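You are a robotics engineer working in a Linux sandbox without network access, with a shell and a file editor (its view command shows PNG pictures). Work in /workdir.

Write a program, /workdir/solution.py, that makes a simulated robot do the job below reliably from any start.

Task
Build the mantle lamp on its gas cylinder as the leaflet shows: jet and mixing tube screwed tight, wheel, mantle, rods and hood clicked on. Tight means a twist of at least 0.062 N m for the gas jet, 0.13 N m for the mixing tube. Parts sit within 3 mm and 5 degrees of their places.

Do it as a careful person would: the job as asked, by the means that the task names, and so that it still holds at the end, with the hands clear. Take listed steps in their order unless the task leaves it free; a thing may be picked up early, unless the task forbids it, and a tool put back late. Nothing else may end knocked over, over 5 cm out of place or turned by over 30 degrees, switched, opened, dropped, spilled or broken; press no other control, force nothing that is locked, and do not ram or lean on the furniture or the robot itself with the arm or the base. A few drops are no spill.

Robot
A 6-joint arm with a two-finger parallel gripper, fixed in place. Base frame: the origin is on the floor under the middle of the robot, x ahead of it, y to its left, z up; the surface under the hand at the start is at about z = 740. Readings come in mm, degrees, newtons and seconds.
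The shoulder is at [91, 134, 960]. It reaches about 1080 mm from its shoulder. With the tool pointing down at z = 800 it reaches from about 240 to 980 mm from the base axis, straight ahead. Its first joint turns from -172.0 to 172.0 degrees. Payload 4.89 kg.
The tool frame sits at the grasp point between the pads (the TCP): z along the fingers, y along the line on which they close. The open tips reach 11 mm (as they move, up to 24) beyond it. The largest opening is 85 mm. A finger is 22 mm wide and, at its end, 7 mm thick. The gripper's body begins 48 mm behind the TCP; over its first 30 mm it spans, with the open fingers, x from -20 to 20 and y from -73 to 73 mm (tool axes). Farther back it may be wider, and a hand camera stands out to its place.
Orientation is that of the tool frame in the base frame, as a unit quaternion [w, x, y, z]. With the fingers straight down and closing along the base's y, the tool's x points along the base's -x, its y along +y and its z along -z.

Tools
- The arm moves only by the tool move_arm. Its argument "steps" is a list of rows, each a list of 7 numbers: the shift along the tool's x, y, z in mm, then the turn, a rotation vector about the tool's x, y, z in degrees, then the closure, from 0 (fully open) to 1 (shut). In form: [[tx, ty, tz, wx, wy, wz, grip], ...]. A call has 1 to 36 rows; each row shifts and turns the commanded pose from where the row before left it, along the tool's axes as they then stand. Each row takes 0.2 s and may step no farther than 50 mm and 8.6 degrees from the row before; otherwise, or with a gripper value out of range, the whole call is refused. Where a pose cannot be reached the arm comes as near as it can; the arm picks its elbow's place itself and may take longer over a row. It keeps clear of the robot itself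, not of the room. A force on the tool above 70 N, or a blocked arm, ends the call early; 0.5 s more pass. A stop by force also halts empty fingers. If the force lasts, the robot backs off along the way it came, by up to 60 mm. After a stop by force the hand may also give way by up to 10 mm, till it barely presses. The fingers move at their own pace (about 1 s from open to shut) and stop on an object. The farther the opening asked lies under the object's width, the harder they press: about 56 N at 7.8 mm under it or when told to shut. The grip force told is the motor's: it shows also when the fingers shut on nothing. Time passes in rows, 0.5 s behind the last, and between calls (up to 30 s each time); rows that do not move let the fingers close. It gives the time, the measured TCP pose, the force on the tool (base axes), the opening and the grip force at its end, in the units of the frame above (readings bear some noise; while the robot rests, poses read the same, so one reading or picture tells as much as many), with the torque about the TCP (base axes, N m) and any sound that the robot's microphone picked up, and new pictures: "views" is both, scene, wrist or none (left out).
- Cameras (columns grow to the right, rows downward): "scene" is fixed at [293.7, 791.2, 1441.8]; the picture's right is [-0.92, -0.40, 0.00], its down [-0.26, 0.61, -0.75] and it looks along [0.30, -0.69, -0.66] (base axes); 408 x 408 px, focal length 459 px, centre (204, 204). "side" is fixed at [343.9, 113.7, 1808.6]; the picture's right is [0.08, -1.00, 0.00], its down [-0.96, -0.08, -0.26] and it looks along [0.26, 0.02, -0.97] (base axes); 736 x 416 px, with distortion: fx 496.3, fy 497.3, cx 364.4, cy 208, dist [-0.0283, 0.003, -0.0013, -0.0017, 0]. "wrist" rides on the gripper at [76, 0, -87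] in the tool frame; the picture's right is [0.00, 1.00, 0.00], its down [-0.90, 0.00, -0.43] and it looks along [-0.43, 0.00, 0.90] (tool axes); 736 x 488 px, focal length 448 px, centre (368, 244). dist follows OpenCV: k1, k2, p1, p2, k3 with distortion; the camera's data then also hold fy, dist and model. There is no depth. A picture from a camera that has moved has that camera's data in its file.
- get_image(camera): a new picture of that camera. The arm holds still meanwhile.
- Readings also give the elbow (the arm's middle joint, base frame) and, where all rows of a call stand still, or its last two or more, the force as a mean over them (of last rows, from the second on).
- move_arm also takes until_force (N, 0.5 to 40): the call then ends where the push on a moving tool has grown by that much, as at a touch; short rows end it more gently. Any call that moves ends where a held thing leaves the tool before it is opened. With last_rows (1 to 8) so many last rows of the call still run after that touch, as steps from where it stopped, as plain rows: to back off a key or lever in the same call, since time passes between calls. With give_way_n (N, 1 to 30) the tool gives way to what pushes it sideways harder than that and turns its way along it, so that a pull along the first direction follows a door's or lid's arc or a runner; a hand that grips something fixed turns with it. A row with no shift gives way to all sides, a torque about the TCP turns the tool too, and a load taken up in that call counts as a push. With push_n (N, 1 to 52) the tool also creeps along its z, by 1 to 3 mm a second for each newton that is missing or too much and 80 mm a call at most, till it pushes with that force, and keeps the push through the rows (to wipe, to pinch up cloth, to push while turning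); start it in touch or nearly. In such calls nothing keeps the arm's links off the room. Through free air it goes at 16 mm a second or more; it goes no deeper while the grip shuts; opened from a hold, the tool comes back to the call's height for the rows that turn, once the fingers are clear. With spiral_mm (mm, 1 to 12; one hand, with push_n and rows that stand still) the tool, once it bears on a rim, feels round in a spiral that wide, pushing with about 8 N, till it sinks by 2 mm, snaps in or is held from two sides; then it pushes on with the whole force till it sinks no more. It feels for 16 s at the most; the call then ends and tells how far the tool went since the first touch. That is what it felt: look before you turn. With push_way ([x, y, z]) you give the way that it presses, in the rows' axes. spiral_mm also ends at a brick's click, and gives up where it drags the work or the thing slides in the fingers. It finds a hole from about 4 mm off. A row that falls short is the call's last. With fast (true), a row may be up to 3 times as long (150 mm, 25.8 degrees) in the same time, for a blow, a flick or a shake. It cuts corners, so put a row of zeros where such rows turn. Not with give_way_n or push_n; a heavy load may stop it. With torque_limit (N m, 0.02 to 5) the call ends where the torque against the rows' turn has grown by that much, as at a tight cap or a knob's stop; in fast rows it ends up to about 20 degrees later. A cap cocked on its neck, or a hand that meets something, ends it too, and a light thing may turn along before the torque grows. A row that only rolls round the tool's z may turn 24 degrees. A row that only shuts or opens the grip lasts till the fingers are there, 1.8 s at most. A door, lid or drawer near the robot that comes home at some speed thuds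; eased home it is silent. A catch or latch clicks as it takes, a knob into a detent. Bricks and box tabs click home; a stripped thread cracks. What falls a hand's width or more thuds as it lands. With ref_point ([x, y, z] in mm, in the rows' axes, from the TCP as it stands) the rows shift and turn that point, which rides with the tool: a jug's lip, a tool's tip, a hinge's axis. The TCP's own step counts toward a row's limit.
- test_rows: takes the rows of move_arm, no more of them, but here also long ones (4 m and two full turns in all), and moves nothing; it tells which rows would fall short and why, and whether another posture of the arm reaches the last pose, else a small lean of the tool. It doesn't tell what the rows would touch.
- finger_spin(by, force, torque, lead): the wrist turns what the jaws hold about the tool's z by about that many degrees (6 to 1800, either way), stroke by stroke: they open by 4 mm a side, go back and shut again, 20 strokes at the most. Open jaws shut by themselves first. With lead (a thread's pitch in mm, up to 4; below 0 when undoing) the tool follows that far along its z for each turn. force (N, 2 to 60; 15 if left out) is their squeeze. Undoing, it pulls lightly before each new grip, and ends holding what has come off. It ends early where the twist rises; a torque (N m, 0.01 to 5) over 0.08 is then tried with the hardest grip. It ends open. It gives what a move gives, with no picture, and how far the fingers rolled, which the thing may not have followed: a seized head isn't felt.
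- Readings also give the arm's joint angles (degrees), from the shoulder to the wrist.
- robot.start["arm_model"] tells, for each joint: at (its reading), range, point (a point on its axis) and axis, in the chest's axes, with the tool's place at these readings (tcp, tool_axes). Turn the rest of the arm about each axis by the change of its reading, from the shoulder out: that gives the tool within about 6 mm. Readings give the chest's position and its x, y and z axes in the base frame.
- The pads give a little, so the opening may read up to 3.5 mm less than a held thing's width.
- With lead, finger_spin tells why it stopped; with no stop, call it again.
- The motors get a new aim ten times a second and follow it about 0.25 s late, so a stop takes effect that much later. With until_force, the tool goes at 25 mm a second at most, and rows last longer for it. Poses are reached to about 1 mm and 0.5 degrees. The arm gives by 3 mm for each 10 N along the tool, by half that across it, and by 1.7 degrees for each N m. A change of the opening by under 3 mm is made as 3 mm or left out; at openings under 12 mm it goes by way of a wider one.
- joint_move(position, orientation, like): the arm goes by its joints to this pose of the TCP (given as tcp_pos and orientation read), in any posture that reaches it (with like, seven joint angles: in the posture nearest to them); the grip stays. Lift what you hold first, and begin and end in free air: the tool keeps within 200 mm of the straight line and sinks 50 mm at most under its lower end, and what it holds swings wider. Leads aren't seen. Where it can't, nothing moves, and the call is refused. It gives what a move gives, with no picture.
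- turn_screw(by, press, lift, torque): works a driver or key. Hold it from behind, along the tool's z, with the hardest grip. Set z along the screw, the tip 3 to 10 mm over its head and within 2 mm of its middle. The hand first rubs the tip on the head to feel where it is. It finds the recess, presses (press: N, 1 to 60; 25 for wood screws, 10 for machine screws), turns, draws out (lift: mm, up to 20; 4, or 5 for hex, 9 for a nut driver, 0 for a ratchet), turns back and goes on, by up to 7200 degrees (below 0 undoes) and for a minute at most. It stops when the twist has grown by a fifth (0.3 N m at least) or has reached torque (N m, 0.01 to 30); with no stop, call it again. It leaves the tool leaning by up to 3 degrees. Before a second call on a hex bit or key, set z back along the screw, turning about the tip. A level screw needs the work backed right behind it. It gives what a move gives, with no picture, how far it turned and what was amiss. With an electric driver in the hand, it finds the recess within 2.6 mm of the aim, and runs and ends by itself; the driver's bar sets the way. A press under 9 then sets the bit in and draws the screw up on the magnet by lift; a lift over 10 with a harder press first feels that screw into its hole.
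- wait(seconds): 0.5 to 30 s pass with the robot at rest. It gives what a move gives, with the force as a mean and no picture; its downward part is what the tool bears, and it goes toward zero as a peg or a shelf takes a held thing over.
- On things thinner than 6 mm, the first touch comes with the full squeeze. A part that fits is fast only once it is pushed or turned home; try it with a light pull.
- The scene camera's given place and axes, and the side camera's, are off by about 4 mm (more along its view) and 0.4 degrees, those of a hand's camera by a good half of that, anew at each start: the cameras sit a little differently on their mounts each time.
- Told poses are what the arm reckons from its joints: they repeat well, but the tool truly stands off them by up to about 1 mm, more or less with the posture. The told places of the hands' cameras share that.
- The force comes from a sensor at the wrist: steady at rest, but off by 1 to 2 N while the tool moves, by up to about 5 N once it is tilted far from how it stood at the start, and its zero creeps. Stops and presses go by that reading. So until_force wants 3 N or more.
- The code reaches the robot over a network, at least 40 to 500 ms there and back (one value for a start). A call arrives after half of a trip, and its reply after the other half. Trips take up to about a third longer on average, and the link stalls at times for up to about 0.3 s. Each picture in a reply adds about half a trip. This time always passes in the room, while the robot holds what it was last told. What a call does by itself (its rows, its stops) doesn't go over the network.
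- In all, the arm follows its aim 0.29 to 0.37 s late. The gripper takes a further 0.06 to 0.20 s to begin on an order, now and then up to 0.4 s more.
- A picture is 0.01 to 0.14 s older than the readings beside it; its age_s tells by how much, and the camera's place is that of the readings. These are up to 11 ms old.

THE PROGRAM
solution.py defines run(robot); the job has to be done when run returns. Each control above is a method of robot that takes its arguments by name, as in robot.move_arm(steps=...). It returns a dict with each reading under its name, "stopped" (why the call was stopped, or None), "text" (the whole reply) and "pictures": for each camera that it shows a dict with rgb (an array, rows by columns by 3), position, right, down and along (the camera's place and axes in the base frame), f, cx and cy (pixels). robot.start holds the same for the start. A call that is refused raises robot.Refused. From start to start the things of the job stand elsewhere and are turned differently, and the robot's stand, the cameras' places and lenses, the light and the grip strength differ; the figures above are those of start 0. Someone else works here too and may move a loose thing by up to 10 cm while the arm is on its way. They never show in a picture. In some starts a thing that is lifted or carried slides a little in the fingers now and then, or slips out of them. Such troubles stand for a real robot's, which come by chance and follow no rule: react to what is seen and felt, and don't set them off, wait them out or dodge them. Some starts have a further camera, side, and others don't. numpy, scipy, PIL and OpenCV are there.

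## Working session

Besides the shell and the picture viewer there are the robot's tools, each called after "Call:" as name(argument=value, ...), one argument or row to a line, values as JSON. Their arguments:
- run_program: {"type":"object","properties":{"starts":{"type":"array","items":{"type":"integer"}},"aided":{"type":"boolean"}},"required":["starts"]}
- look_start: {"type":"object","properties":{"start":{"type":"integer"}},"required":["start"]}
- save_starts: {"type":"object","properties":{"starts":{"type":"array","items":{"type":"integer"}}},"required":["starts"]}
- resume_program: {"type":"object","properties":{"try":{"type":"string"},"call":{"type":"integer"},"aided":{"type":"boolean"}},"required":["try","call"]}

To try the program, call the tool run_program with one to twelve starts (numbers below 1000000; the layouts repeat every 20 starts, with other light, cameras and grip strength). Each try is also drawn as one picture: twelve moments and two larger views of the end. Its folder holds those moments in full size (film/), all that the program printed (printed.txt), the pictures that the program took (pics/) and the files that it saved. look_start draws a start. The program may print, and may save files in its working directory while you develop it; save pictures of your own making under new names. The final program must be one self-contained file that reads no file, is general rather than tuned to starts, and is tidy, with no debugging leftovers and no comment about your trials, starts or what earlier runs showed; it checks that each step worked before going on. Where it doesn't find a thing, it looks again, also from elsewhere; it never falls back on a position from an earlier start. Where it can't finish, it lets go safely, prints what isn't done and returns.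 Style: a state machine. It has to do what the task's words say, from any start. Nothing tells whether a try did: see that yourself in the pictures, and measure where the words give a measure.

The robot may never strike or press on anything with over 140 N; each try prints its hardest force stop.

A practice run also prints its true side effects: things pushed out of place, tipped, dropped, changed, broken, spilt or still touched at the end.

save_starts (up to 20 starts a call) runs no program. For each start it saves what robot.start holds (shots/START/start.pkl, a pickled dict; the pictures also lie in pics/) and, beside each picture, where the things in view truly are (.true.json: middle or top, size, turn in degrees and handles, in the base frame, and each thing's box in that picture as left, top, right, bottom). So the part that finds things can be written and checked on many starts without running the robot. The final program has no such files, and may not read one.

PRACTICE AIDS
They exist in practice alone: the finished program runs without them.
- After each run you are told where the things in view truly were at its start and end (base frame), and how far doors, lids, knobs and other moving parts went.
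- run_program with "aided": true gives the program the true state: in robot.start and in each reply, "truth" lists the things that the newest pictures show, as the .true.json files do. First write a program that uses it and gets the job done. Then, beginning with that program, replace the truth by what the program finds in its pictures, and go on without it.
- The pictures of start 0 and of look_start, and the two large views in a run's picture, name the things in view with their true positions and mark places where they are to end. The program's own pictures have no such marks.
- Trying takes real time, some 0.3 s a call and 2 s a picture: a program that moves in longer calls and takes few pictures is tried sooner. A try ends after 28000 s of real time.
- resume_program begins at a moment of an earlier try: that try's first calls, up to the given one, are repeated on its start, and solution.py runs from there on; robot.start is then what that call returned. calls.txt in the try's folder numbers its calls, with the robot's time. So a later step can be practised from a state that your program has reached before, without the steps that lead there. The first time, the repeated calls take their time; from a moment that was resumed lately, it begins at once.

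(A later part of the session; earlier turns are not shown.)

```bash
cd /workdir && cat src/m2_robot.py src/m3_world.py
```

```text
# ---------------------------------------------------------------------------------------------
# The robot
# ---------------------------------------------------------------------------------------------

FULL_OPENING = 85.0
PAD_HALF = 11.0
HOUSING_RADIUS = 42.0
LINK_RADII = (58.0, 62.0, 76.0, 76.0)  # from the wrist to the forearm
ROLL_LIMIT = 168.0
MIRROR = vector(1, -1, 1)

Posture = namedtuple("Posture", "roll links")


def tip_reach(opening):
    """How far the finger tips stand beyond the TCP."""
    return math.sqrt(57.15 ** 2 - (opening / 2 - 5.5) ** 2) - 32.8


def span(xs, ys, zs):
    bounds = np.array([xs, ys, zs], float)
    return Pose(bounds.mean(axis=1)), np.abs(bounds[:, 1] - bounds[:, 0]) / 2


def finger_boxes(opening):
    """Boxes (pose, half size) in the tool frame around the finger on the +y side, its tip first."""
    tip, pad = tip_reach(opening), opening / 2
    layers = [(PAD_HALF, pad, pad + 7.5, tip, tip - 15),
              (PAD_HALF + 1, pad, pad + 15, tip - 15, tip - 37),
              (20, pad, pad + 24, tip - 37, tip - 46),
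              (20, pad / 2, min(pad + 40, 74), tip - 46, -52)]
    return [span((-x, x), (inner, outer), (z0, z1)) for x, inner, outer, z0, z1 in layers]


def hand_boxes(opening):
    """A finger, the linkage, the camera's bracket and the camera. The hand is alike on both sides."""
    wide = 66 + 9 * opening / FULL_OPENING
    return finger_boxes(opening) + [
        span((-21, 21), (-wide, wide), (-105, -48)),
        span((-60, 70), (-22, 22), (-130, -82)),
        (Pose((82, 0, -103), turn(-25.4 * Y)), vector(17, 19, 19))]


class Kinematics:
    """The arm's build: three parallel joints in a plane, then two joints at the wrist."""

    def __init__(self, start):
        model = start["arm_model"]
        points = np.array(model["point"], float)
        normal = np.array(model["axis"][1], float)
        tcp, along = np.array(model["tcp"], float), np.array(model["axis"][6], float)
        wrist = tcp + along * ((points[5] - tcp) @ along)

        self.base = points[0] + start["chest position"]
        self.tool = length(wrist - tcp)
        self.offset = float((wrist - points[0]) @ normal)
        self.neck = length(wrist - points[5])
        self.crank = length(points[5] - points[4])
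        self.upper = length(across(points[3] - points[1], normal))
        self.fore = length(across(points[4] - points[3], normal))

    def _wrist(self, p, along):
        wrist = p - self.tool * along
        out = wrist - self.base
        lean = math.degrees(math.asin(min(1.0, self.offset / length(out[:2]))))
        normal = heading(bearing(out) - lean + 90)
        return wrist, normal, unit(np.cross(along, normal))

    def posture(self, tool):
        """The last joint's angle and the links near the hand, or None where out of reach."""
        wrist, normal, neck = self._wrist(tool.p, tool.axis)
        knuckle = wrist - self.neck * neck
        joint = knuckle - self.crank * normal
        reach = knuckle - self.offset * normal - self.base
        far = length(reach)
        roll = math.degrees(math.atan2(-tool.R[:, 0] @ np.cross(tool.axis, neck), -tool.R[:, 0] @ neck))
        if (not 210 < far < self.upper + self.fore - 18 or length(reach[:2]) < 160
                or abs(roll) > ROLL_LIMIT or abs(tool.axis @ normal) > 0.92):
            return None
        share = (far ** 2 + self.upper ** 2 - self.fore ** 2) / (2 * far)
        elbow = self.base + (share * reach + math.sqrt(self.upper ** 2 - share ** 2) * np.cross(reach, normal)) / far
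        return Posture(roll, [(wrist + 50 * tool.axis, wrist), (wrist + 10 * neck, knuckle - 10 * neck),
                              (knuckle, joint - 10 * normal), (joint, elbow)])

    def glide(self, start, goal):
        """Poses from after start up to goal that turn the last joint evenly, or None."""
        ends = self.posture(start), self.posture(goal)
        if None in ends:
            return straight(start, goal) if ends[1] else None
        lean = turn_of(swing(start.axis, goal.axis))
        count = len(straight(start, goal))
        while True:
            poses = [start]
            for share in np.arange(1, count + 1) / count:
                p = start.p + share * (goal.p - start.p)
                along = turn(lean * share) @ start.axis
                roll = ends[0].roll + share * (ends[1].roll - ends[0].roll)
                x = -turn(roll * along) @ self._wrist(p, along)[2]
                poses.append(Pose(p, np.c_[x, np.cross(along, x), along]))
            worst = max(length(turn_of(b.R @ a.R.T)) for a, b in zip(poses, poses[1:]))
            if worst <= 8.3:
                return poses[1:]
            count = math.ceil(count * worst / 8.0)


class Arm:
    """Moves the tool to poses in the base frame and keeps the newest readings."""

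    def __init__(self, robot):
        self.robot = robot
        self.kinematics = Kinematics(robot.start)
        self.sounds = []
        self.note(robot.start)
        self.resume()

    def resume(self):
        """Takes the pose and the opening as they are for the ones commanded."""
        self.aim = self.pose
        self.closure = float(np.clip(1 - self.opening / FULL_OPENING, 0, 1))

    def has_heard(self, *words):
        return any(word in sound for word in words for sound in self.sounds)

    def note(self, reply):
        w, x, y, z = reply["orientation"]
        self.reply = reply
        self.pose = Pose(reply["tcp_pos"], Rotation.from_quat([x, y, z, w]).as_matrix())
        self.force = np.array(reply["wrist_force"], float)
        self.moment = np.array(reply["moment"], float)
        self.opening = float(reply["gripper_width"])
        if reply.get("heard"):
            self.sounds.append(str(reply["heard"]))

    def follow(self, poses, opening=None, views="none", **options):
        """Runs through the poses, a row each. Tells whether it got to the last of them."""
        if opening is not None:
            self.closure = float(np.clip(1 - opening / FULL_OPENING, 0, 1))
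        rows = []
        for pose in poses:
            step = self.aim.inverse() @ pose
            rows.append([*step.p.tolist(), *turn_of(step.R).tolist(), self.closure])
            self.aim = pose
        for first in range(0, len(rows), 36):
            last = first + 36 >= len(rows)
            self.note(self.robot.move_arm(steps=rows[first:first + 36], views=views if last else "none", **options))
            if self.reply["stopped"] or any(words in self.reply["text"] for words in ("out of reach", "leant on")):
                self.aim = self.pose
                return False
        return True

    def move(self, goal, step=40.0, **options):
        return self.follow(straight(self.aim, goal, step), **options)

    def shift(self, by, step=40.0, **options):
        return self.move(self.aim.shifted(by), step, **options)

    def settle(self, goal, way, within=0.35):
        """In free air: corrects the pose until it reads as the goal.

        The arm ignores very small orders, so each correction comes with a short stroke back and
        forth along the way in which the tool goes on, where a miss matters the least.
        """
        for _ in range(3):
            miss, twist = goal.p - self.pose.p, turn_of(goal.R @ self.pose.R.T)
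            if max(length(across(miss, way)), abs(miss @ way) / 2, length(twist)) < within:
                break
            aim = Pose(self.aim.p + 0.85 * miss, turn(0.85 * twist) @ self.aim.R)
            self.follow([aim.shifted(-4 * way)] * 2 + [aim.shifted(-2 * way), aim])

    def grip(self, opening):
        self.follow([self.aim], opening)


# ---------------------------------------------------------------------------------------------
# The bench as the robot knows it
# ---------------------------------------------------------------------------------------------

BOARD = SHAPES["board"]
TABLE_HEIGHT = 740.0  # roughly; the fit of the cylinder tells it better
TALLEST_PART = 104.0  # the hand and its load travel above this
FAR = 500.0
BOX_CORNERS = np.array(list(itertools.product((-1, 1), repeat=3)))
BOX_EDGES = np.array([s for s in itertools.product(np.linspace(-1, 1, 13), repeat=3) if sorted(np.abs(s))[1] == 1])

Gaps = namedtuple("Gaps", "tips rest")


class Bench:
    """Where things stand, and how near the hand and the arm come to them."""

    def __init__(self, kinematics):
        self.kinematics = kinematics
        self.things = {}
        self.board = None

    @property
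    def lamp(self):
        return self.things["cylinder"].pose

    @property
    def level(self):
        """The height of the mat."""
        return self.lamp.p[2] if self.things else TABLE_HEIGHT + BOARD.height

    def board_distance(self, points):
        return distance_to_box(self.board.inner(points) - BOARD.middle, BOARD.half)

    def edge_distance(self, point):
        """How far a point lies inside the board's edge, seen from above."""
        return -float(distance_to_box(self.board.inner(point)[:2], BOARD.half[:2]))

    def ground(self, point):
        return self.board.p[2] - (0 if self.edge_distance(point) > 0 else BOARD.height)

    def put(self, name, pose):
        self.things[name] = Thing(SHAPES[kind_of(name)], pose)

    def supposing(self, name, pose):
        """A copy of the bench with one thing elsewhere."""
        other = Bench(self.kinematics)
        other.board, other.things = self.board, dict(self.things)
        other.put(name, pose)
        return other

    def screens(self, name):
        """What may hide a part of the thing."""
        others = [thing for other, thing in self.things.items() if other not in (name, "glass")]
        return others + [Thing(BOARD, self.board.shifted(-Z))]

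    def cloud(self, without=()):
        clouds = [thing.skin for name, thing in self.things.items() if name not in without]
        return np.concatenate(clouds or [np.zeros((1, 3))])

    def ground_gap(self, tool, opening, load=None):
        """The least distance of the hand and its load from the board and the table."""
        if not self.board:
            return math.inf
        boxes = hand_boxes(opening)
        points = np.concatenate([pose.outer((BOX_CORNERS if k else BOX_EDGES) * half) for k, (pose, half) in enumerate(boxes)])
        points = tool.outer(np.concatenate([points, points * MIRROR] + ([load.skin[::3]] if load else [])))
        table = self.board.p[2] - BOARD.height
        return min(self.board_distance(points).min(), points[:, 2].min() - table)

    def gaps(self, tool, opening, cloud, load=None):
        """The least distances from the cloud: of the finger tips, and of the other moving parts."""
        posture = self.kinematics.posture(tool)
        if posture is None:
            return Gaps(-FAR, -FAR)
        near = tool.inner(cloud)
        near = near[((near + 45 * Z) ** 2).sum(axis=1) < 175 ** 2]
        folded = np.where(near[:, 1:2] < 0, near * MIRROR, near)
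        gaps = [distance_to_box(pose.inner(folded), half) for pose, half in hand_boxes(opening)]
        gaps.append(distance_to_drum(near + 140 * Z, HOUSING_RADIUS, 60))
        if load:
            radius, _, half = load.shape.half
            gaps.append(distance_to_drum(load.pose.inner(near) - half * Z, radius, half))
        for (a, b), radius in zip(posture.links, LINK_RADII):
            underside = min(a[2], b[2]) - radius
            gaps.append(distance_to_segment(cloud[cloud[:, 2] > underside - 30], a, b) - radius)
            gaps.append(underside - self.level - 10)
        gaps = [np.min(gap, initial=FAR) for gap in gaps]
        return Gaps(min(gaps[:2]), min(gaps[2:]))

    def lifted(self, pose, height):
        """The pose raised to a height, and drawn toward the arm's base as far as its reach needs."""
        raised = pose.shifted(Z * max(0, height - pose.p[2]))
        inward = -heading(bearing(pose.p))
        return next(filter(self.kinematics.posture, (raised.shifted(by * inward) for by in range(0, 200, 10))), raised)

    def ways_up(self, pose, height):
        """Ways from a pose up to a height: straight, or after a step back or away from the lamp."""
        steps = [0 * Z]
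        if self.things:
            away = heading(bearing(pose.p - self.lamp.p))
            steps += [30 * away, -30 * pose.axis, 70 * away, -70 * pose.axis]
        return [[pose, pose.shifted(step), self.lifted(pose.shifted(step), height)] for step in steps]

    def route(self, start, goal, opening, load=None):
        """Poses that lead from start to goal clear of everything, by the lowest way; or None."""
        cloud = self.cloud()

        def gap(pose):
            return min(self.gaps(pose, opening, cloud, load))

        def is_clear(way, margin):
            return all(gap(pose) >= margin for a, b in zip(way, way[1:]) for pose in straight(a, b, 12))

        def way_up(pose, height, margin):
            least = min(8, gap(pose) - 2)
            return next((way for way in self.ways_up(pose, height) if gap(way[-1]) >= margin and is_clear(way, least)), None)

        if gap(goal) < 0:
            return None
        for margin, height in itertools.product((18, 8), self.level + np.arange(100, 460, 20)):
            if min(self.ground_gap(self.lifted(pose, height), opening, load) for pose in (start, goal)) < TALLEST_PART:
                continue
            rise, sink = way_up(start, height, margin), way_up(goal, height, margin)
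            over = rise and sink and self.kinematics.glide(rise[-1], sink[-1])
            if over and is_clear(rise[-1:] + over, margin) \
                    and min(self.ground_gap(pose, opening, load) for pose in over) >= TALLEST_PART - 10:
                return legs(rise) + over + over[-1:] + legs(sink[::-1])
        return None

    def is_in_sight(self, eye, name, point):
        """Whether nothing else stands between the eye and a thing at that point."""
        room = min(length(SHAPES[kind_of(name)].half[:2]), 14) + 3
        near_end = point + unit(eye - point) * 2 * room
        return distance_to_segment(self.cloud(without=(name,)), near_end, eye).min() > room
```

```bash
cd /workdir && cat src/m4_vision.py src/m5_locate.py
```

```text
# ---------------------------------------------------------------------------------------------
# Seeing: colours, spotting things, fitting their outlines
# ---------------------------------------------------------------------------------------------

GREY_FROM_MAT = (0.22, 0.10)  # log(red / green) and log(blue / green) of grey, beside the green mat


def ramp(x, low, high):
    return np.clip((x - low) / (high - low), 0, 1)


def band(x, a, b, c, d):
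    return np.minimum(ramp(x, a, b), ramp(x, d, c))


COLOURS = {
    "green": lambda c: band(c.hue, -195, -180, -135, -120) * ramp(c.vivid, 0.1, 0.16),
    "blue": lambda c: band(c.hue, -270, -255, -210, -195) * ramp(c.vivid, 0.06, 0.2),
    "red": lambda c: band(c.hue, -22, -15, 8, 20) * ramp(c.vivid, 0.55, 0.8),
    "salmon": lambda c: band(c.hue, -41, -33, -9, 0) * band(c.vivid, 0.15, 0.28, 0.75, 0.95),
    "wood": lambda c: band(c.hue, -75, -66, -38, -30) * ramp(c.vivid, 0.1, 0.2),
    "brass": lambda c: band(c.hue, -135, -115, -68, -59) * ramp(c.vivid, 0.28, 0.48),
    "grey": lambda c: ramp(c.vivid, 0.19, 0.12) * ramp(c.light, -1.1, -0.7),
    "white": lambda c: ramp(c.vivid, 0.19, 0.12) * ramp(c.relief, -0.25, 0.05) * ramp(c.light, -0.7, -0.3),
    "paper": lambda c: ramp(c.vivid, 0.19, 0.12) * ramp(c.light, 0.0, 0.2),
    "black": lambda c: ramp(c.relief, -0.2, -0.65) * ramp(c.vivid, 0.5, 0.35),
    "clear": lambda c: ramp(c.ridge, 0.01, 0.06),
}

Tones = namedtuple("Tones", "hue vivid light relief ridge")

# How a thing shows from above: its colour at a level over the mat, in a ring inside its outline
# and not in a ring outside; the least score for that; and the tilts of its axis at which it rests.
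Look = namedtuple("Look", "colour level inside outside least rests")
LOOKS = {
    "cylinder": Look("blue", 60, (40, 70), (100, 115), 0.55, (0,)),
    "hood": Look("blue", 12, (20, 54), (70, 80), 0.7, (0,)),
    "dish": Look("grey", 8, (18, 55), (66, 74), 0.6, (0,)),
    "block": Look("wood", 8, (5, 13), (24, 29), 0.8, (0,)),
    "wheel": Look("red", 16, (0, 11), (24, 32), 0.5, (90, 0)),
    "ring": Look("salmon", 8, (8, 13), (20, 26), 0.5, (0, 90)),
    "tube": Look("brass", 14, (0, 12), (29, 37), 0.55, (98.3, 0, 180)),
    "jet": Look("brass", 2, (0, 5), (14, 22), 0.5, (90,)),
    "mantle": Look("white", 12, (0, 13), (27, 35), 0.6, (86.7, 0)),
    "sleeve": Look("black", 6, (0, 12), (19, 26), 0.45, (0, 90)),
    "glass": Look("clear", 96, (40, 41), (45, 49), 0.25, (0,)),
}


class Picture:
    """A wrist picture, with the tool's pose and the opening at that moment."""

    def __init__(self, data, tool, opening, mount, mat_colour=None):
        self.axes = np.c_[data["right"], data["down"], data["along"]]
        self.focal = float(data["f"])
        self.centre = vector(data["cx"], data["cy"]) - 0.5
        self.tool, self.opening, self.mount = tool, opening, mount
        self.rgb = cv2.GaussianBlur(np.asarray(data["rgb"], np.float32), (0, 0), 0.6)
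        self.size = self.rgb.shape[1::-1]
        self.colours = {}
        coarse = np.log(cv2.resize(self.rgb, None, fx=0.25, fy=0.25, interpolation=cv2.INTER_AREA) + 4)
        mat = (coarse[..., 1] - coarse[..., ::2].max(axis=2) > 0.06) & (coarse[..., 1] > 4)
        self.mat_colour = np.median(coarse[mat], axis=0) if mat.mean() > 0.02 else mat_colour

    @property
    def eye(self):
        return Pose(self.tool.p, self.axes) @ self.mount

    def pixels(self, points):
        local = self.eye.inner(points)
        return local[..., :2] / np.maximum(local[..., 2:], 5) * self.focal + self.centre

    def ray(self, pixel):
        return self.eye.R @ unit(np.r_[(pixel - self.centre) / self.focal, 1])

    def point_at(self, pixel, height):
        ray = self.ray(pixel)
        return self.eye.p + ray * (height - self.eye.p[2]) / ray[2]

    def paint(self, canvas, solids, value, corner=(0, 0)):
        """Fills the outlines of convex solids."""
        for solid in solids:
            hull = cv2.convexHull(np.clip(self.pixels(solid) - corner, -9000, 9000).astype(np.float32))
            cv2.fillConvexPoly(canvas, np.round(hull * 8).astype(np.int32), value, shift=3)
        return canvas

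    @cached_property
    def fingers(self):
        """The fingers' shape in the tool frame, a little too large."""
        boxes = [side * pose.outer(BOX_CORNERS * (half + 0.9)) for pose, half in finger_boxes(self.opening) for side in (1, MIRROR)]
        return Shape(*(Solid(box, box) for box in boxes))

    @cached_property
    def free(self):
        """1 where neither the fingers nor the picture's border are."""
        mask = np.zeros(self.size[::-1], np.uint8)
        mask[3:-3, 3:-3] = 1
        return self.paint(mask, map(self.tool.outer, self.fingers.solids), 0)

    def shows(self, points):
        """Which of the points lie in the picture and not behind a finger."""
        pixels = np.round(self.pixels(points)).astype(int)
        shown = ((pixels >= 3) & (pixels < np.array(self.size) - 3)).all(axis=1)
        doubtful = shown & (self.free[tuple((pixels * shown[:, None]).T[::-1])] == 0)
        if doubtful.any():
            shown[doubtful] = ~self.fingers.hides(self.tool.inner(self.eye.p), self.tool.inner(points[doubtful]))
        return shown

    @cached_property
    def tones(self):
        """Hue, vividness and lightness beside the mat's; lightness beside the surroundings; pale lines."""
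        if self.mat_colour is None:
            raise Trouble("the mat is not in view")
        red, green, blue = cv2.split(np.log(self.rgb + 4) - self.mat_colour.astype(np.float32))
        u, v = (cv2.GaussianBlur(x - green - grey, (0, 0), 0.7) for x, grey in zip((red, blue), GREY_FROM_MAT))
        light, vivid = (red + green + blue) / 3, np.hypot(u, v)
        small = cv2.resize(np.clip(light * 60 + 128, 0, 255).astype(np.uint8), None, fx=0.5, fy=0.5)
        surroundings = (cv2.resize(cv2.medianBlur(small, 61), self.size).astype(np.float32) - 128) / 60
        pale = cv2.GaussianBlur(0.3 * light - vivid, (0, 0), 0.6)
        ridge = cv2.morphologyEx(pale, cv2.MORPH_TOPHAT, cv2.getStructuringElement(cv2.MORPH_ELLIPSE, (15, 15)))
        return Tones((np.degrees(np.arctan2(v, u)) + 270) % 360 - 270, vivid, light, light - surroundings, ridge)

    def colour(self, name):
        """From 0 to 1, how much each pixel has that colour."""
        if name not in self.colours:
            self.colours[name] = COLOURS[name](self.tones).astype(np.float32)
        return self.colours[name]

    def from_above(self, image, corner, cells, cell):
        """The image laid onto the level plane that begins at the corner, as rows along y."""
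        local = np.c_[self.eye.R[0] * cell, self.eye.R[1] * cell, self.eye.inner(corner)]
        lens = np.array([[self.focal, 0, self.centre[0]], [0, self.focal, self.centre[1]], [0, 0, 1]])
        return cv2.warpPerspective(image, lens @ local, cells, flags=cv2.INTER_LINEAR | cv2.WARP_INVERSE_MAP)


def annulus(radii, cell):
    count = math.ceil(radii[1] / cell)
    radius = np.hypot(*np.mgrid[-count:count + 1, -count:count + 1]) * cell
    weights = band(radius, radii[0] - cell, radii[0], radii[1], radii[1] + cell).astype(np.float32)
    return weights / weights.sum()


def spot(picture, kind, level, around, reach, known=()):
    """Where a thing of that kind shows best within reach of a point: (score, point).

    The score tells how much more of its colour lies inside its outline than just outside.
    The known things are left out of the picture.
    """
    look = LOOKS[kind]
    cell = 2.5 if look.inside[1] > 50 else 1.25
    margin = np.asarray(reach, float) * (1, 1) + look.outside[1]
    corner, cells = np.r_[around[:2] - margin, level + look.level], tuple(int(n) for n in 2 * margin / cell)
    free = picture.free.astype(np.float32)
    for thing in known:
        picture.paint(free, [thing.pose.outer(s + 2 * np.sign(s - s.mean(axis=0))) for s in thing.shape.solids], 0)
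    seen = picture.from_above(free, corner, cells, cell)
    colour = picture.from_above(picture.colour(look.colour) * free, corner, cells, cell)
    (inner, inner_seen), (outer, outer_seen) = (
        [cv2.filter2D(image, -1, annulus(radii, cell), borderType=cv2.BORDER_CONSTANT) for image in (colour, seen)]
        for radii in (look.inside, look.outside))
    score = (inner / np.maximum(inner_seen, 0.1) - outer / np.maximum(outer_seen, 0.1))
    score *= ramp(inner_seen, 0.4, 0.9) * ramp(outer_seen, 0.25, 0.6)
    border = int(look.outside[1] / cell)
    score = cv2.GaussianBlur(score, (0, 0), 1)[border:-border, border:-border]
    row, column = np.unravel_index(score.argmax(), score.shape)
    _, labels = cv2.connectedComponents((score >= score.max() - 0.1 * abs(score.max())).astype(np.uint8))
    row, column = np.argwhere(labels == labels[row, column]).mean(axis=0)
    return float(score.max()), corner + cell * vector(column + border, row + border, 0)


def outline(picture, shape, pose, screens=(), marks=True):
    """The visible points of a shape's outline and marks, and their normals in the picture."""
    eye = picture.eye.p
    points, normals, own = [], [], []
    facing = marks and angle(eye - pose.outer(shape.middle), pose.axis) < 70
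    for index, loop in enumerate(shape.solids + shape.marks * facing):
        loop = pose.outer(loop)
        pixels = picture.pixels(loop).astype(np.float32)
        order = cv2.convexHull(pixels, returnPoints=False)[:, 0]
        loop, pixels = loop[order], pixels[order]
        sides = np.roll(pixels, -1, axis=0) - pixels
        sizes = np.maximum(np.linalg.norm(sides, axis=1), 1e-6)
        ends = np.cumsum(sizes)
        along = np.arange(0.5, ends[-1], max(2.0, ends[-1] / 220))
        side = np.searchsorted(ends, along)
        share = 1 - (ends[side] - along) / sizes[side]
        points.append(loop[side] + share[:, None] * (np.roll(loop, -1, axis=0) - loop)[side])
        normals.append(np.c_[sides[side, 1], -sides[side, 0]] / sizes[side, None])
        own.append(np.full(len(side), index < len(shape.solids)))
    points, normals, own = map(np.concatenate, (points, normals, own))
    visible = picture.shows(points)
    if len(shape.solids) > 1:
        visible[visible & own] = ~shape.hides(pose.inner(eye), pose.inner(points[visible & own]))
    for other in screens:
        if distance_to_segment(other.middle[None], eye, points.mean(axis=0))[0] < other.radius + length(shape.half):
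            visible[visible] = ~other.shape.hides(other.pose.inner(eye), other.pose.inner(points[visible]))
    return points[visible], normals[visible]


def nearest_edges(picture, pixels, normals, reach):
    """How far along each normal the clearest near edge lies, and how clearly."""
    steps = np.arange(-reach - 1, reach + 1.01, 0.5)
    tangents = np.c_[-normals[:, 1], normals[:, 0]]
    profile = 0
    for side in (-1, 0, 1):
        at = ((pixels + side * tangents)[:, None] + normals[:, None] * steps[:, None]).astype(np.float32)
        profile = profile + cv2.remap(picture.rgb, at[..., 0], at[..., 1], cv2.INTER_CUBIC) / 3
    change = profile[:, 2:] - profile[:, :-2]
    grey = change.mean(axis=2)
    strength = np.sqrt(4 * ((change - grey[..., None]) ** 2).sum(axis=2) + 0.7 * grey ** 2)
    steps = steps[1:-1]
    peak = (strength[:, 1:-1] >= strength[:, :-2]) & (strength[:, 1:-1] >= strength[:, 2:])
    merit = (strength * np.exp(-0.5 * (steps / (1.2 * reach)) ** 2))[:, 1:-1] * peak
    best, rows = merit.argmax(axis=1) + 1, np.arange(len(pixels))
    before, top, after = (strength[rows, best + k] for k in (-1, 0, 1))
    offsets = steps[best] + 0.25 * (before - after) / np.minimum(before - 2 * top + after, -1e-6)
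    return np.clip(offsets, -reach, reach), ramp(top, 2, 12) * peak.any(axis=1)


def colour_borders(image, pixels, normals, reach):
    """How far along each normal a colour ends, and how clearly."""
    steps = np.arange(-reach - 3, reach + 3.01)
    at = (pixels[:, None] + normals[:, None] * steps[:, None]).astype(np.float32)
    total = np.cumsum(cv2.remap(image, at[..., 0], at[..., 1], cv2.INTER_LINEAR) - 0.5, axis=1)
    best, rows = total[:, 3:-3].argmax(axis=1) + 3, np.arange(len(pixels))
    drop = (2 * total[rows, best] - total[rows, best - 3] - total[rows, best + 3]) / 3
    return steps[best] + 0.5, ramp(drop, 0.1, 0.6)


Fit = namedtuple("Fit", "pose score spread")


def fit(pictures, shape, start, slack, screens=(), reaches=(7, 5, 3, 2, 2), colour=None, axes=np.eye(3), calibrate=False):
    """Moves a shape until its outline lies on the edges in the pictures, or on a colour's border.

    slack tells how far it may shift along and turn about the axes. With calibrate, the
    camera's mount is corrected too. The score is the share of the outline that found an edge,
    the spread how well the shape's place is determined.
    """
    pose, moved = start, np.zeros(12)
    stiffness = 1 / np.r_[slack, [6, 6, 6, 1, 1, 1] if calibrate else [1e-6] * 6] ** 2
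    score, spread = 0.0, math.inf
    for reach in reaches:
        pivot = pose.outer(shape.middle)
        slopes, offsets, clarities = [], [], []
        for picture in pictures:
            points, normals = outline(picture, shape, pose, screens, marks=not colour)
            if len(points) < 5:
                continue
            if colour:
                offset, clarity = colour_borders(picture.colour(colour), picture.pixels(points), normals, reach)
            else:
                offset, clarity = nearest_edges(picture, picture.pixels(points), normals, reach)
            local = picture.eye.inner(points)
            pull = np.c_[normals, -(normals * local[:, :2]).sum(axis=1) / local[:, 2]] * picture.focal / local[:, 2:]
            outer = pull @ picture.eye.R.T
            slopes.append(np.c_[outer @ axes, np.radians(np.cross(points - pivot, outer)) @ axes,
                                -pull, np.radians(np.cross(pull, local))])
            offsets.append(offset)
            clarities.append(clarity)
        if not slopes:
            return Fit(start, 0.0, math.inf)
        slope, offset, trust = map(np.concatenate, (slopes, offsets, clarities))
        step = np.zeros(12)
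        for scale in (reach, reach / 2, reach / 4, reach / 4):
            weights = trust / (1 + ((offset - slope @ step) / scale) ** 2)
            normal = slope.T @ (slope * weights[:, None]) + np.diag(stiffness)
            step = np.linalg.solve(normal, slope.T @ (weights * offset) - stiffness * moved)
        moved += step
        pose = pose.turned(turn(axes @ step[3:6]), pivot).shifted(axes @ step[:3])
        support = np.sqrt(trust) * ramp(np.abs(offset - slope @ step), 3.5 if colour else 1.4, 0.5)
        score = float(np.average(support, weights=np.linalg.norm(slope[:, :6] * slack, axis=1)))
        spread = math.sqrt(np.trace(np.linalg.inv(normal)[:3, :3]))
        if calibrate:
            mount = pictures[0].mount
            mount.p, mount.R = mount.p + mount.R @ step[6:9], mount.R @ turn(step[9:])
    return Fit(pose, score, spread)


# ---------------------------------------------------------------------------------------------
# Seeing: from pictures to poses
# ---------------------------------------------------------------------------------------------

LEVEL = (1e-3, 1e-3)  # slack of a thing that cannot lean


def patches(pictures, colour, level, around, reach, keep=None, cell=2.0):
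    """The patches of a colour on a level plane, the largest first, each as points on its rim."""
    corner, cells = np.r_[around[:2] - reach, level], (int(2 * reach / cell),) * 2
    seen = sum(p.from_above(p.free.astype(np.float32), corner, cells, cell) for p in pictures)
    shown = sum(p.from_above(p.colour(colour) * p.free, corner, cells, cell) for p in pictures)
    mask = shown > 0.6 * np.maximum(seen, 0.5)
    if keep:
        mask[rows, columns] = keep(corner + cell * np.c_[columns, rows, 0 * rows])
    mask = cv2.morphologyEx(mask.astype(np.uint8), cv2.MORPH_OPEN, np.ones((4, 4), np.uint8))
    rims = sorted(cv2.findContours(mask, cv2.RETR_EXTERNAL, cv2.CHAIN_APPROX_SIMPLE)[0], key=cv2.contourArea)
    return [(corner[:2] + cell * rim[:, 0]).astype(np.float32) for rim in reversed(rims)]


def oblong(rim, level, facing):
    """The pose of the box around a rim, y along its long side and x roughly as facing; and its size."""
    middle, size, yaw = cv2.minAreaRect(rim)
    short = heading(yaw + (90 if size[0] > size[1] else 0))
    return Pose((*middle, level), turn(bearing(short * np.sign(short @ facing)) * Z)), np.sort(size)


def locate_cylinder(pictures, rough):
    """The cylinder's pose: its place from its colour, its turn from its spindle."""
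    _, point = spot(pictures[-1], "cylinder", rough.p[2], rough.p, 90)
    tank = fit(pictures, SHAPES["tank"], Pose((*point[:2], rough.p[2])), (30, 30, 30, *LEVEL, 1e-3), (), (24, 16, 8, 5), "blue").pose
    fits = [fit(pictures, SHAPES["cylinder"], tank @ Pose(R=turn(yaw * Z)), (5, 5, 10, *LEVEL, 10), (), (12, 8, 5, 3))
            for yaw in range(0, 360, 10)]
    return max(fits, key=lambda found: found.score).pose


def locate_board(pictures, lamp):
    rims = [rim for rim in patches(pictures, "green", lamp.p[2], lamp.p, 560) if cv2.contourArea(rim) > 3000]
    if not rims:
        raise Trouble("the mat was not found")
    pose, size = oblong(np.concatenate(rims), lamp.p[2], lamp.R[:, 0])
    found = fit(pictures, SHAPES["mat"], pose, (20, 20, 1e-3, *LEVEL, 3), reaches=(12, 7, 4), colour="green")
    if np.abs(size - 2 * BOARD.half[:2]).max() > 40 or found.score < 0.25:
        raise Trouble("the board was not seen as a whole")
    return found.pose


def locate_rack(pictures, board):
    shape = SHAPES["rack"]

    def on_board(points):
        return distance_to_box(board.inner(points)[:, :2], BOARD.half[:2]) < -15

    for rim in patches(pictures, "wood", board.p[2] + shape.height, board.p, 420, on_board):
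        pose, size = oblong(rim, board.p[2], board.R[:, 0])
        if np.abs(size - 2 * shape.half[:2]).max() < 25:
            return fit(pictures, shape, pose, (10, 10, 1e-3, *LEVEL, 5), reaches=(10, 6, 4, 2)).pose
    raise Trouble("the rack of the rods was not found")


def locate_leaflet(pictures, board):
    """The leaflet leans away from the board, so the near side of its white patch is its foot."""
    def off_board(points):
        return board.inner(points)[:, 0] > BOARD.half[0]

    table = board.p[2] - BOARD.height
    rims = patches(pictures, "paper", table, board.p, 620, off_board)
    if not rims or cv2.contourArea(rims[0]) < 8000:
        return None
    hull = cv2.approxPolyDP(cv2.convexHull(rims[0]), 5, True)[:, 0]
    hull = board.inner(np.c_[hull, np.full(len(hull), table)])
    sides = [(a, b) for a, b in zip(hull, np.roll(hull, -1, axis=0)) if a[1] - b[1] > 2 * abs(a[0] - b[0])]
    if not sides:
        return None
    a, b = max(sides, key=lambda side: side[0][1] - side[1][1])
    return board @ Pose((a + b) / 2, turn((bearing(a - b) - 90) * Z))


def masking_things(bench, name):
    """The known things that could be taken for this one."""
    return [thing for other, thing in bench.things.items() if other not in (name, "glass")
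            and (thing.radius > 55 or other in LOOKS and LOOKS[other].colour == LOOKS[name].colour)]


def sightings(pictures, bench, name, around, reach):
    """The places where the thing may be, the likeliest first; each as (score, point, picture) per picture."""
    known = masking_things(bench, name)
    found = [(*spot(picture, name, bench.board.p[2], around, reach, known), picture) for picture in pictures]
    found = sorted((f for f in found if f[0] >= LOOKS[name].least), key=lambda f: -f[0])
    places = []
    while found:
        places.append([f for f in found if length(f[1] - found[0][1]) < 30])
        found = [f for f in found if length(f[1] - found[0][1]) >= 30]
    return places


def meeting_point(place):
    """Where the lines of sight to a thing meet."""
    normal, target = 0.01 * np.eye(3), 0.01 * place[0][1]
    for _, point, picture in place:
        sight = unit(point - picture.eye.p)
        square = np.eye(3) - np.outer(sight, sight)
        normal, target = normal + square, target + square @ point
    return np.linalg.solve(normal, target)


def resting(shape, point, ground, rotation):
    """The pose of a shape that rests on level ground, with its middle over the point."""
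    lowest = ((shape.corners - shape.middle) @ rotation.T)[:, 2].min()
    return Pose(vector(*point[:2], ground - lowest) - rotation @ shape.middle, rotation)


def at_rest(name, pose, ground):
    """The pose in which a thing comes to rest when it is let go."""
    tilt = min(LOOKS[name].rests, key=lambda rest: abs(rest - angle(pose.axis, Z)))
    axis = turn(bearing(pose.axis) * Z) @ turn(tilt * Y) @ Z
    return resting(SHAPES[name], pose.outer(SHAPES[name].middle), ground, swing(pose.axis, axis) @ pose.R)


RESTING_SLACK = (15, 15, 0.3, *LEVEL, 40)
FREE_SLACK = (15, 15, 10, 25, 25, 40)


def guesses(bench, name, point):
    """The ways in which a thing may lie there: at rest, or tipped over the board's edge."""
    shape, look = SHAPES[name], LOOKS[name]
    turns = [turn(yaw * Z) @ turn(tilt * Y) for tilt in look.rests
             for yaw in (range(0, 360, 30) if tilt % 180 else (0,))]
    inside = bench.edge_distance(point)
    grounds = [bench.board.p[2]] * (inside > -6) + [bench.board.p[2] - BOARD.height] * (inside < 0)
    found = [(resting(shape, point, ground, rotation), RESTING_SLACK) for ground in grounds for rotation in turns]
    if -length(shape.half) < inside < 0.5 * length(shape.half) + 4 and name != "glass":
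        inward = unit(vector(*(bench.edge_distance(point + step) - inside for step in (X, Y)), 0))
        middle = vector(*point[:2], bench.board.p[2] - 5 + shape.half.min())
        for lean in (12,) if shape.half[0] > 30 else (22, 48):
            for rotation in turns:
                tipped = turn(lean * np.cross(inward, Z)) @ rotation
                found.append((Pose(middle - tipped @ shape.middle, tipped), FREE_SLACK))
    return found


GOOD_FIT = 0.55


def best_fit(pictures, bench, name, candidates):
    """Fits each guess to the thing's colour, then the best of them to its edges."""
    shape, screens = SHAPES[name], bench.screens(name)
    rough = []
    for pose, slack in candidates:
        found = Fit(pose, 0.0, 0.0)
        if name != "glass":
            found = fit(pictures, shape, pose, slack, screens, (16, 10, 6, 4), LOOKS[name].colour)
        rough.append((found.score + 0.06 * (slack is RESTING_SLACK), found.pose, slack))
    fine = []
    for merit, pose, slack in sorted(rough, key=lambda entry: -entry[0])[:8]:
        for yaw in range(0, 90, 6) if name == "dish" else (0,):
            found = fit(pictures, shape, pose @ Pose(R=turn(yaw * Z)), slack, screens, (6, 4, 3, 2, 2))
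            fine.append((found.score + 0.5 * merit, found))
    return max(fine, key=lambda entry: entry[0])[1]


def hole_first(pictures, pose):
    """The wheel's pose, turned end for end if need be so that its hole is at its lower end."""
    height = SHAPES["wheel"].height
    ends = pose, pose @ Pose(height * Z, turn(180 * X))
    _, index, picture = max(((unit(p.eye.p - end.p) @ -end.axis, k, p) for k, end in enumerate(ends) for p in pictures),
                            key=lambda view: view[0])

    def lightness(radius):
        at = picture.pixels(ends[index].outer(circle(radius, 0))).astype(np.float32)
        return np.median(cv2.remap(picture.rgb[..., 0], at[None, :, 0], at[None, :, 1], cv2.INTER_LINEAR))

    return ends[index if lightness(1.5) < 0.85 * lightness(8) else 1 - index]


def locate(pictures, bench, name, around, reach):
    """The pose of a loose thing within reach of a point, or None if the pictures don't show it."""
    results = []
    for place in sightings(pictures, bench, name, around, reach)[:3]:
        seen = [picture for _, _, picture in place]
        found = best_fit(seen, bench, name, guesses(bench, name, meeting_point(place)))
        if found.score >= GOOD_FIT:
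            results.append((found.score + place[0][0], hole_first(seen, found.pose) if name == "wheel" else found.pose))
    return max(results, key=lambda entry: entry[0])[1] if results else None


def locate_in_hand(picture, shape, held):
    """A held part's pose in the tool frame: as it was, unless the picture shows that it has slid.

    Between the pads it can shift along the tool's x or z, or turn about its y.
    """
    pads = (tip_reach(picture.opening) - 6) * Z
    starts = [held] + [held.shifted(by * way) for by in (-5, -3, 3, 5) for way in (X, Z)]
    starts += [held.turned(turn(by * Y), pads) for by in (-9, -6, -3, 3, 6, 9)]
    results = []
    for start in starts:
        found = fit([picture], shape, picture.tool @ start, (0.12, 0.02, 0.12, 0.02, 0.5, 0.02), (), (6, 4, 3, 2),
                    axes=picture.tool.R)
        pose = picture.tool.inverse() @ found.pose
        slide = math.hypot(length(pose.outer(held.inner(pads)) - pads), angle(pose.axis, held.axis) / 2)
        results.append((found.score - 0.025 * slide, slide, pose))
    _, slide, pose = max(results, key=lambda entry: entry[0])
    return pose if slide > 1.4 else held


def rack_holes(rack):
    return [rack @ Pose((0, y, 0)) for y in (-60, -20, 20, 60)]
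```

```bash
cd /workdir && cat src/m6_plan.py src/m7_hand.py
```

```text
# ---------------------------------------------------------------------------------------------
# The steps of the leaflet, and how each part is held
# ---------------------------------------------------------------------------------------------

# slant: of the tool against the part's axis. along, sink, aside: where the middle of the finger
# tips lies, up the axis, beyond it and beside it. width: of the part there. opening: to approach it.
Grip = namedtuple("Grip", "slant along sink aside width opening")
GRIPS = {
    "wheel": [Grip(75, 10, 9.0, 0, 28.6, 45), Grip(90, 11.1, 11.0, 0, 28.6, 45), Grip(55, 8, 5.5, 0, 28.6, 45)],
    "dish": [Grip(0, 5.0, 0, 0, 76.5, 85), Grip(6, 5.6, 0, 0, 76.5, 85), Grip(12, 6.4, 0, 0, 76.5, 85)],
    "ring": [Grip(0, 1.6, 0, 0, 31.8, 46), Grip(20, 5, 0, 0, 31.8, 46)],
    "jet": [Grip(45, 4.2, -3.5, 0, 11.5, 22), Grip(60, 5.7, -1.2, 0, 11.5, 22), Grip(0, 8.5, 0, 0, 11.5, 22)],
    "tube": [Grip(0, 5, 0, 0, 25.7, 40), Grip(53, 23.6, 0.2, 0, 17.9, 34), Grip(75, 26, 3.2, 0, 17.9, 34)],
    "sleeve": [Grip(0, 2, 0, 0, 24.6, 38), Grip(20, 5.2, 0, 0, 24.6, 38), Grip(45, 3, 2, 0, 24.6, 38)],
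    "mantle": [Grip(60, 2.5, 4.5, 0, 24.9, 42), Grip(48, -1.2, 0.6, 0, 24.9, 42), Grip(75, 4.5, 5.5, 0, 24.9, 42)],
    "rod": [Grip(0, 66, 0, 0, 6.9, 20), Grip(20, 68, 4, 0, 6.9, 20), Grip(90, 55, 2.4, 0, 6.9, 20)],
    "glass": [Grip(0, 72, 0, 40.3, 4.0, 18)],
    "hood": [Grip(0, 24.5, 0, 0, 19.8, 36), Grip(20, 27.8, 0, 0, 19.8, 36)],
}

# seat: the part's height over the mat in the finished lamp. travel: how far it goes on from where
# it first meets the lamp. click: the hardest push for a part that clicks. thread, torque, turning:
# for a part that is screwed, how far it goes in, the twist it gets and the grip to give it with.
Step = namedtuple("Step", "name seat travel click thread torque turning", defaults=(0, 0, 0, None))
STEPS = [
    Step("wheel", 70.1, 12, click=45),
    Step("dish", 122, 28),
    Step("ring", 129.2, 21),
    Step("jet", 142.2, 8, thread=3, torque=0.11, turning=Grip(0, 9.3, 0, 0, 11.5, 22)),
    Step("tube", 139.1, 23, thread=3, torque=0.22, turning=Grip(0, 5.9, 0, 0, 25.7, 36)),
    Step("sleeve", 152.5, 31),
    Step("mantle", 175.2, 8, click=48),
    *(Step(f"rod {k}", 126, 10, click=48) for k in range(4)),
    Step("glass", 126, 97),
    Step("hood", 215, 8, click=62),
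]
THREAD_PITCH = 1.0
APPROACH = 55.0
HOVER = 9.0


def seat_of(step, bench):
    """The part's pose in the finished lamp."""
    if step.name == "wheel":
        return bench.lamp @ SPINDLE @ Pose(step.seat * Z)
    if kind_of(step.name) == "rod":
        socket = bench.things["dish"].pose.outer(SOCKETS[int(step.name[-1])])
        return Pose((*socket[:2], bench.lamp.p[2] + step.seat))
    return bench.lamp @ Pose(step.seat * Z)


def tool_on_part(grip, roll, side):
    """The tool's pose in the part's frame; side tells on which side the camera is."""
    along = vector(math.sin(math.radians(grip.slant)), 0, -math.cos(math.radians(grip.slant)))
    tips = vector(grip.sink, grip.aside, grip.along)
    axes = np.c_[np.cross(side * Y, along), side * Y, along]
    return Pose(R=turn(roll * Z)) @ Pose(tips - along * tip_reach(grip.width), axes)


def stance(yaw, pitch=0):
    """The tool pointing down, pitched away from its camera and turned about the vertical."""
    return turn(yaw * Z) @ turn(-pitch * Y) @ POINTING_DOWN


def backed_off(tool, by):
    return tool.shifted(-by * tool.axis)


Choice = namedtuple("Choice", "cost grip tool")


def cheapest(choices, surcharge):
    """The choice that costs the least with its surcharge, which is costly to reckon; or None."""
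    best = Choice(math.inf, None, None)
    for choice in sorted(choices, key=lambda choice: choice.cost):
        if choice.cost >= best.cost - 0.2:
            break
        best = min(best, choice._replace(cost=choice.cost + surcharge(choice)), key=lambda choice: choice.cost)
    return best if best.tool else None


def wrist_cost(bench, tool):
    posture = bench.kinematics.posture(tool)
    return (posture.roll / 150) ** 2 if posture else math.inf


def room_cost(bench, way, opening, cloud, least):
    """What it costs to come near things along a way; infinite under the least gaps."""
    tips = rest = FAR
    for pose in way:
        tips, rest = np.minimum((tips, rest), bench.gaps(pose, opening, cloud))
        if tips < least.tips or rest < least.rest:
            return math.inf
    return max(0, 8 - tips) / 4 + max(0, 18 - rest) / 6


def picking_cost(bench, tool, grip, cloud):
    way = [backed_off(tool, by) for by in np.linspace(0, APPROACH, 5)] + [tool.shifted(Z * by) for by in (20, 40)]
    stages = [(tool, grip.width)] + [(pose, grip.opening) for pose in way[:2]]
    if tool.axis[2] > -0.45 or any(bench.ground_gap(*stage) < -0.6 for stage in stages):
        return math.inf
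    return room_cost(bench, way, grip.opening, cloud, Gaps(2.5, 5))


def plan_placing(bench, step, grip, held):
    """The tool's pose with the held part in its seat, turned so as to leave the most room."""
    seat, cloud = seat_of(step, bench), bench.cloud(without=(step.name,))
    tools = [seat @ Pose(R=turn(roll * Z)) @ held.inverse() for roll in range(0, 360, 90 if step.name == "dish" else 15)]

    def surcharge(choice):
        way = [choice.tool.shifted(seat.axis * by) for by in np.linspace(step.thread, step.travel + HOVER, 3)]
        way += [backed_off(way[0], by) for by in (25, APPROACH)] + [way[-1].shifted(15 * Z)]
        return room_cost(bench, way, grip.opening, cloud, Gaps(0, 3))

    return cheapest([Choice(wrist_cost(bench, tool) + angle(tool.axis, -Z) / 30, grip, tool) for tool in tools], surcharge)


def plan_picking(bench, step):
    """A grip that serves both to take the part and to set it on."""
    kind, part, cloud = kind_of(step.name), bench.things[step.name].pose, bench.cloud(without=(step.name,))
    rolls = np.arange(0, 360, {"dish": 90, "wheel": 45}.get(kind, 15))
    if angle(part.axis, Z) > 5 and kind not in ("dish", "wheel"):
        rolls = rolls + bearing(-part.R[2])
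    choices = []
    for (rank, grip), side in itertools.product(enumerate(GRIPS[kind]), (1, -1)):
        placing = plan_placing(bench, step, grip, tool_on_part(grip, 0, side).inverse())
        for tool in (part @ tool_on_part(grip, roll, side) for roll in rolls if placing):
            aslant = 6 * abs(tool.R[2, 1]) if grip.slant else 0
            choices.append(Choice(rank + placing.cost + wrist_cost(bench, tool) + aslant, grip, tool))
    return cheapest(choices, lambda choice: picking_cost(bench, choice.tool, choice.grip, cloud))


def plan_shifting(bench, name):
    """A grip that merely serves to lift a small part out of a tight place."""
    thing, cloud = bench.things[name], bench.cloud(without=(name,))
    corners = thing.pose.outer(thing.shape.corners) - thing.middle
    choices = []
    for skew, lean in itertools.product(range(0, 360, 10), (0, 20, -20, 40, -40)):
        axes = stance(bearing(thing.pose.axis) + skew, lean)
        sideways = corners @ axes[:, 1]
        width = np.ptp(sideways)
        cost = abs((skew + 45) % 90 - 45) / 6 + abs(lean) / 20 + width / 30 + wrist_cost(bench, Pose(thing.middle, axes))
        for room, off, lift in itertools.product((9, 6), (0, 4, -4, 7, -7), (0, 1.5, 3)):
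            depth = (corners[:, 2].min() + 1.2 + lift + PAD_HALF * abs(axes[2, 0]) - off * axes[2, 0]) / axes[2, 2]
            tips = vector(off, sideways.min() + width / 2, depth - tip_reach(min(width, 30)))
            if width < 52 and 0 < depth < 25:
                choices.append(Choice(cost + (9 - room) / 3 + abs(off) / 3 + lift, Grip(0, 0, 0, 0, width, width + room),
                                      Pose(thing.middle + axes @ tips, axes)))
    return cheapest(choices, lambda choice: picking_cost(bench, choice.tool, choice.grip, cloud))


def plan_laying_aside(bench, step, choice):
    """The tool's pose that lays a part, taken by that choice, on a free place where it can be picked."""
    thing, cloud = bench.things[step.name], bench.cloud(without=(step.name,))
    foot = vector(*thing.middle[:2], thing.skin[:, 2].min())
    held = choice.tool.inverse() @ thing.pose
    choices = []
    for x, y in itertools.product(range(-120, 121, 40), range(-320, 321, 40)):
        place = bench.board.outer(vector(x, y, 0))
        room = np.linalg.norm(cloud[::3, :2] - place[:2], axis=1).min() - thing.radius
        for yaw in (0, 90, -90, 180) if room > 15 else ():
            tool = choice.tool.turned(turn(yaw * Z), foot).shifted(place - foot)
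            cost = 0.08 * length(place - foot) + 0.1 * abs(length(place[:2]) - 620) - min(room, 80) + abs(yaw) / 30
            choices.append(Choice(cost / 10 + wrist_cost(bench, tool), choice.grip, tool))

    def surcharge(aside):
        way = [backed_off(aside.tool, by) for by in np.linspace(0, APPROACH, 4)]
        cost = room_cost(bench, way, aside.grip.opening, cloud, Gaps(5, 8))
        if cost == math.inf:
            return cost
        picking = plan_picking(bench.supposing(step.name, at_rest(step.name, aside.tool @ held, bench.level)), step)
        return cost + (max(0, picking.cost - 4) if picking else 6)

    return cheapest(sorted(choices, key=lambda aside: aside.cost)[:30], surcharge)
# ---------------------------------------------------------------------------------------------
# Skills: looking, taking, setting on
# ---------------------------------------------------------------------------------------------

class Hand:
    """The gripper and its camera."""

    def __init__(self, arm, bench):
        self.arm, self.bench = arm, bench
        data = arm.reply["pictures"]["wrist"]
        self.camera = arm.pose.inverse() @ Pose(data["position"], np.c_[data["right"], data["down"], data["along"]])
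        self.mount = None
        self.mat_colour = None
        self.load = None
        self.held_width = None
        self.taken_at = None

    # Travelling and looking

    def reset_mount(self):
        """Takes the camera to sit where the robot says, until a fit tells it better."""
        self.mount = Pose(self.camera.p @ self.camera.R)

    def go(self, goal, opening=None, views="none"):
        """Travels to a pose through free air."""
        arm = self.arm
        arm.aim = arm.pose
        width = arm.opening if opening is None else opening
        route = self.bench.route(arm.pose, goal, width, self.load)
        if route is None:
            raise Trouble("there is no clear way for the arm")
        if not arm.follow(route + [goal], opening, views):
            self.check_load()
            raise Trouble("the arm was stopped on its way")

    def picture(self):
        """A picture from where the hand is."""
        arm = self.arm
        if "wrist" not in arm.reply.get("pictures", {}):
            arm.follow([arm.aim], views="wrist")
        picture = Picture(arm.reply["pictures"]["wrist"], arm.pose, arm.opening, self.mount, self.mat_colour)
        self.mat_colour = picture.mat_colour
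        return picture

    def photograph(self, pose):
        self.go(pose, FULL_OPENING, views="wrist")
        return self.picture()

    def viewpoint(self, target, distance, axes, right=0.0, down=-0.1):
        """The tool's pose that shows the target at that place in the picture; None if there is no room."""
        eye = target - distance * (axes @ self.camera.R @ unit(vector(right, down, 1)))
        tool = Pose(eye - axes @ self.camera.p, axes)
        if min(self.bench.gaps(tool, FULL_OPENING, self.bench.cloud())) < 20:
            return None
        return tool if self.bench.ground_gap(tool, FULL_OPENING) > TALLEST_PART else None

    def stereo(self, target, distance, name=None, pitches=(0, 15, -15, 30), yaw=0):
        """Two pictures of a target from well apart; with a name, where nothing hides that thing."""
        sights, pictures = [], []
        for farther, pitch, turned, right in itertools.product(
                (0, 30, 70, 140), pitches, (0, 45, -45, 90, -90, 135, -135), (-0.42, 0.42)):
            tool = self.viewpoint(target, distance + farther, stance(yaw + turned, pitch), right)
            if tool is None:
                continue
            eye = tool.outer(self.camera.p)
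            if any(angle(eye - target, sight) < 35 for sight in sights):
                continue
            if name is None or self.bench.is_in_sight(eye, name, target):
                sights.append(eye - target)
                pictures.append(self.photograph(tool))
                if len(pictures) == 2:
                    break
        if not pictures:
            raise Trouble("there is no place to look from")
        return pictures

    # Taking

    def aim_at(self, name, on_part, opening):
        """Goes to the start of the approach and looks once more. Gives the tool's pose on the part."""
        thing = self.bench.things[name]
        self.go(backed_off(thing.pose @ on_part, APPROACH), opening, views="wrist")
        picture = self.picture()
        sight = swing(Z, unit(thing.middle - picture.eye.p))
        found = fit([picture], thing.shape, thing.pose, (3, 3, 0.02, 0.02, 0.02, 0.02), self.bench.screens(name),
                    (8, 5, 3, 2, 2), axes=sight)
        if found.score < 0.4 or length(found.pose.p - thing.pose.p) > 3:
            raise Trouble(f"the {name} is no longer where it was")
        lift = Z * (thing.pose.p - found.pose.p)[2]
        return (found.pose @ on_part).shifted(lift), found.pose

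    def approach(self, tool):
        """Brings the open fingers gently round a part."""
        arm = self.arm
        arm.settle(backed_off(tool, APPROACH), tool.axis, within=0.6)
        goal = arm.aim.shifted(tool.p - arm.pose.p)
        if not arm.move(goal, step=5, until_force=6):
            arm.move(backed_off(tool, APPROACH))
            raise Trouble("the fingers met something on their way in")
        arm.settle(tool, tool.axis)

    def take(self, name, choice, tolerance=0.12):
        """Grips a part and lifts it."""
        arm, grip = self.arm, choice.grip
        on_part = self.bench.things[name].pose.inverse() @ choice.tool
        tool, part = self.aim_at(name, on_part, grip.opening)
        self.approach(tool)
        held = arm.pose.inverse() @ part
        arm.grip(0)
        if arm.opening < 1.5 or abs(arm.opening - grip.width + 0.7) > max(2.5, tolerance * grip.width):
            self.release(grip.opening)
            raise Trouble(f"the fingers did not close on the {name} as they should")
        nominal = on_part.inverse()
        held = Pose((held.p[0], nominal.p[1], held.p[2]), nominal.R)
        self.load, self.held_width = Thing(self.bench.things.pop(name).shape, held), arm.opening
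        self.taken_at = arm.pose
        arm.shift(40 * Z, step=10)
        self.check_load()

    def check_load(self):
        """Makes sure that the part is still between the fingers as it was taken."""
        arm = self.arm
        if self.load and (arm.opening < self.held_width - 2 or "left the tool" in str(arm.reply["stopped"])):
            arm.follow([arm.aim] * 6)
            if arm.opening < 1.5:
                self.load = None
                raise Trouble("the part slipped out of the fingers")
            self.held_width = arm.opening
            raise Trouble("the part turned in the fingers")

    def has_load_slid(self):
        """Looks at the held part, and corrects its pose if it has slid."""
        held = locate_in_hand(self.picture(), self.load.shape, self.load.pose)
        slid = held is not self.load.pose
        self.load = Thing(self.load.shape, held)
        return slid

    def release(self, opening):
        """Takes the pressure off, opens, and draws the fingers clear."""
        arm = self.arm
        arm.move(arm.pose)
        arm.grip(opening)
        self.load = None
        arm.move(backed_off(arm.aim, APPROACH), step=12)

    def put_down(self, name, tool, opening):
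        """Lowers the held part to where the tool has that pose, or until it touches, and lets go."""
        arm = self.arm
        self.go(tool.shifted(30 * Z))
        self.check_load()
        arm.settle(tool.shifted(30 * Z), -Z)
        arm.shift(-40 * Z, step=2.5, until_force=3)
        self.bench.put(name, arm.pose @ self.load.pose)
        self.release(opening)

    # Setting on

    def height(self, seat):
        """How far the held part is from its seat, along the seat's axis."""
        return float(seat.inner(self.arm.pose.outer(self.load.pose.p))[2])

    def lower(self, seat, below=4.0):
        """Moves the part toward its seat until it meets something."""
        arm = self.arm
        if self.height(seat) > 45:
            arm.shift(-seat.axis * (self.height(seat) - 20), step=4, until_force=4)
            if arm.reply["stopped"]:
                return
        arm.shift(-seat.axis * (self.height(seat) + below), step=2, until_force=4)

    def feel(self, seat, radius):
        """Feels round for the opening that the part has missed."""
        arm = self.arm
        arm.follow([arm.aim] * 3, push_n=8, spiral_mm=radius, push_way=(-seat.axis @ arm.aim.R).tolist())
        arm.aim = arm.pose

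    def press(self, seat, limit, idle):
        """Pushes harder step by step, giving way sideways, until a click is heard."""
        arm = self.arm
        while not arm.has_heard("snap", "click") and (arm.force - idle) @ seat.axis < limit and self.height(seat) > -6:
            if not arm.shift(0.1 * across(arm.force - idle, seat.axis) - 2 * seat.axis):
                break
        return arm.has_heard("snap", "click")

    def screw(self, torque, turns):
        """Turns what stands between the fingers by about so many turns, or until it is that tight.

        Gives the turns made, and whether a second grip could turn it no farther either.
        """
        arm = self.arm
        made, stops = 0.0, 0
        while stops < 2 and made < turns + 1.5:
            arm.note(arm.robot.finger_spin(by=720, force=15, torque=torque, lead=THREAD_PITCH))
            arm.resume()
            rolled = abs(arm.reply["fingers rolled"]) / 360
            made += rolled
            if "rose to the torque" in str(arm.reply["stopped"]):
                stops = stops + 1 if rolled < 0.15 else 1
            elif arm.reply["stopped"] or rolled < 0.15:
                break
            else:
                stops = 0
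        return made, stops == 2
```

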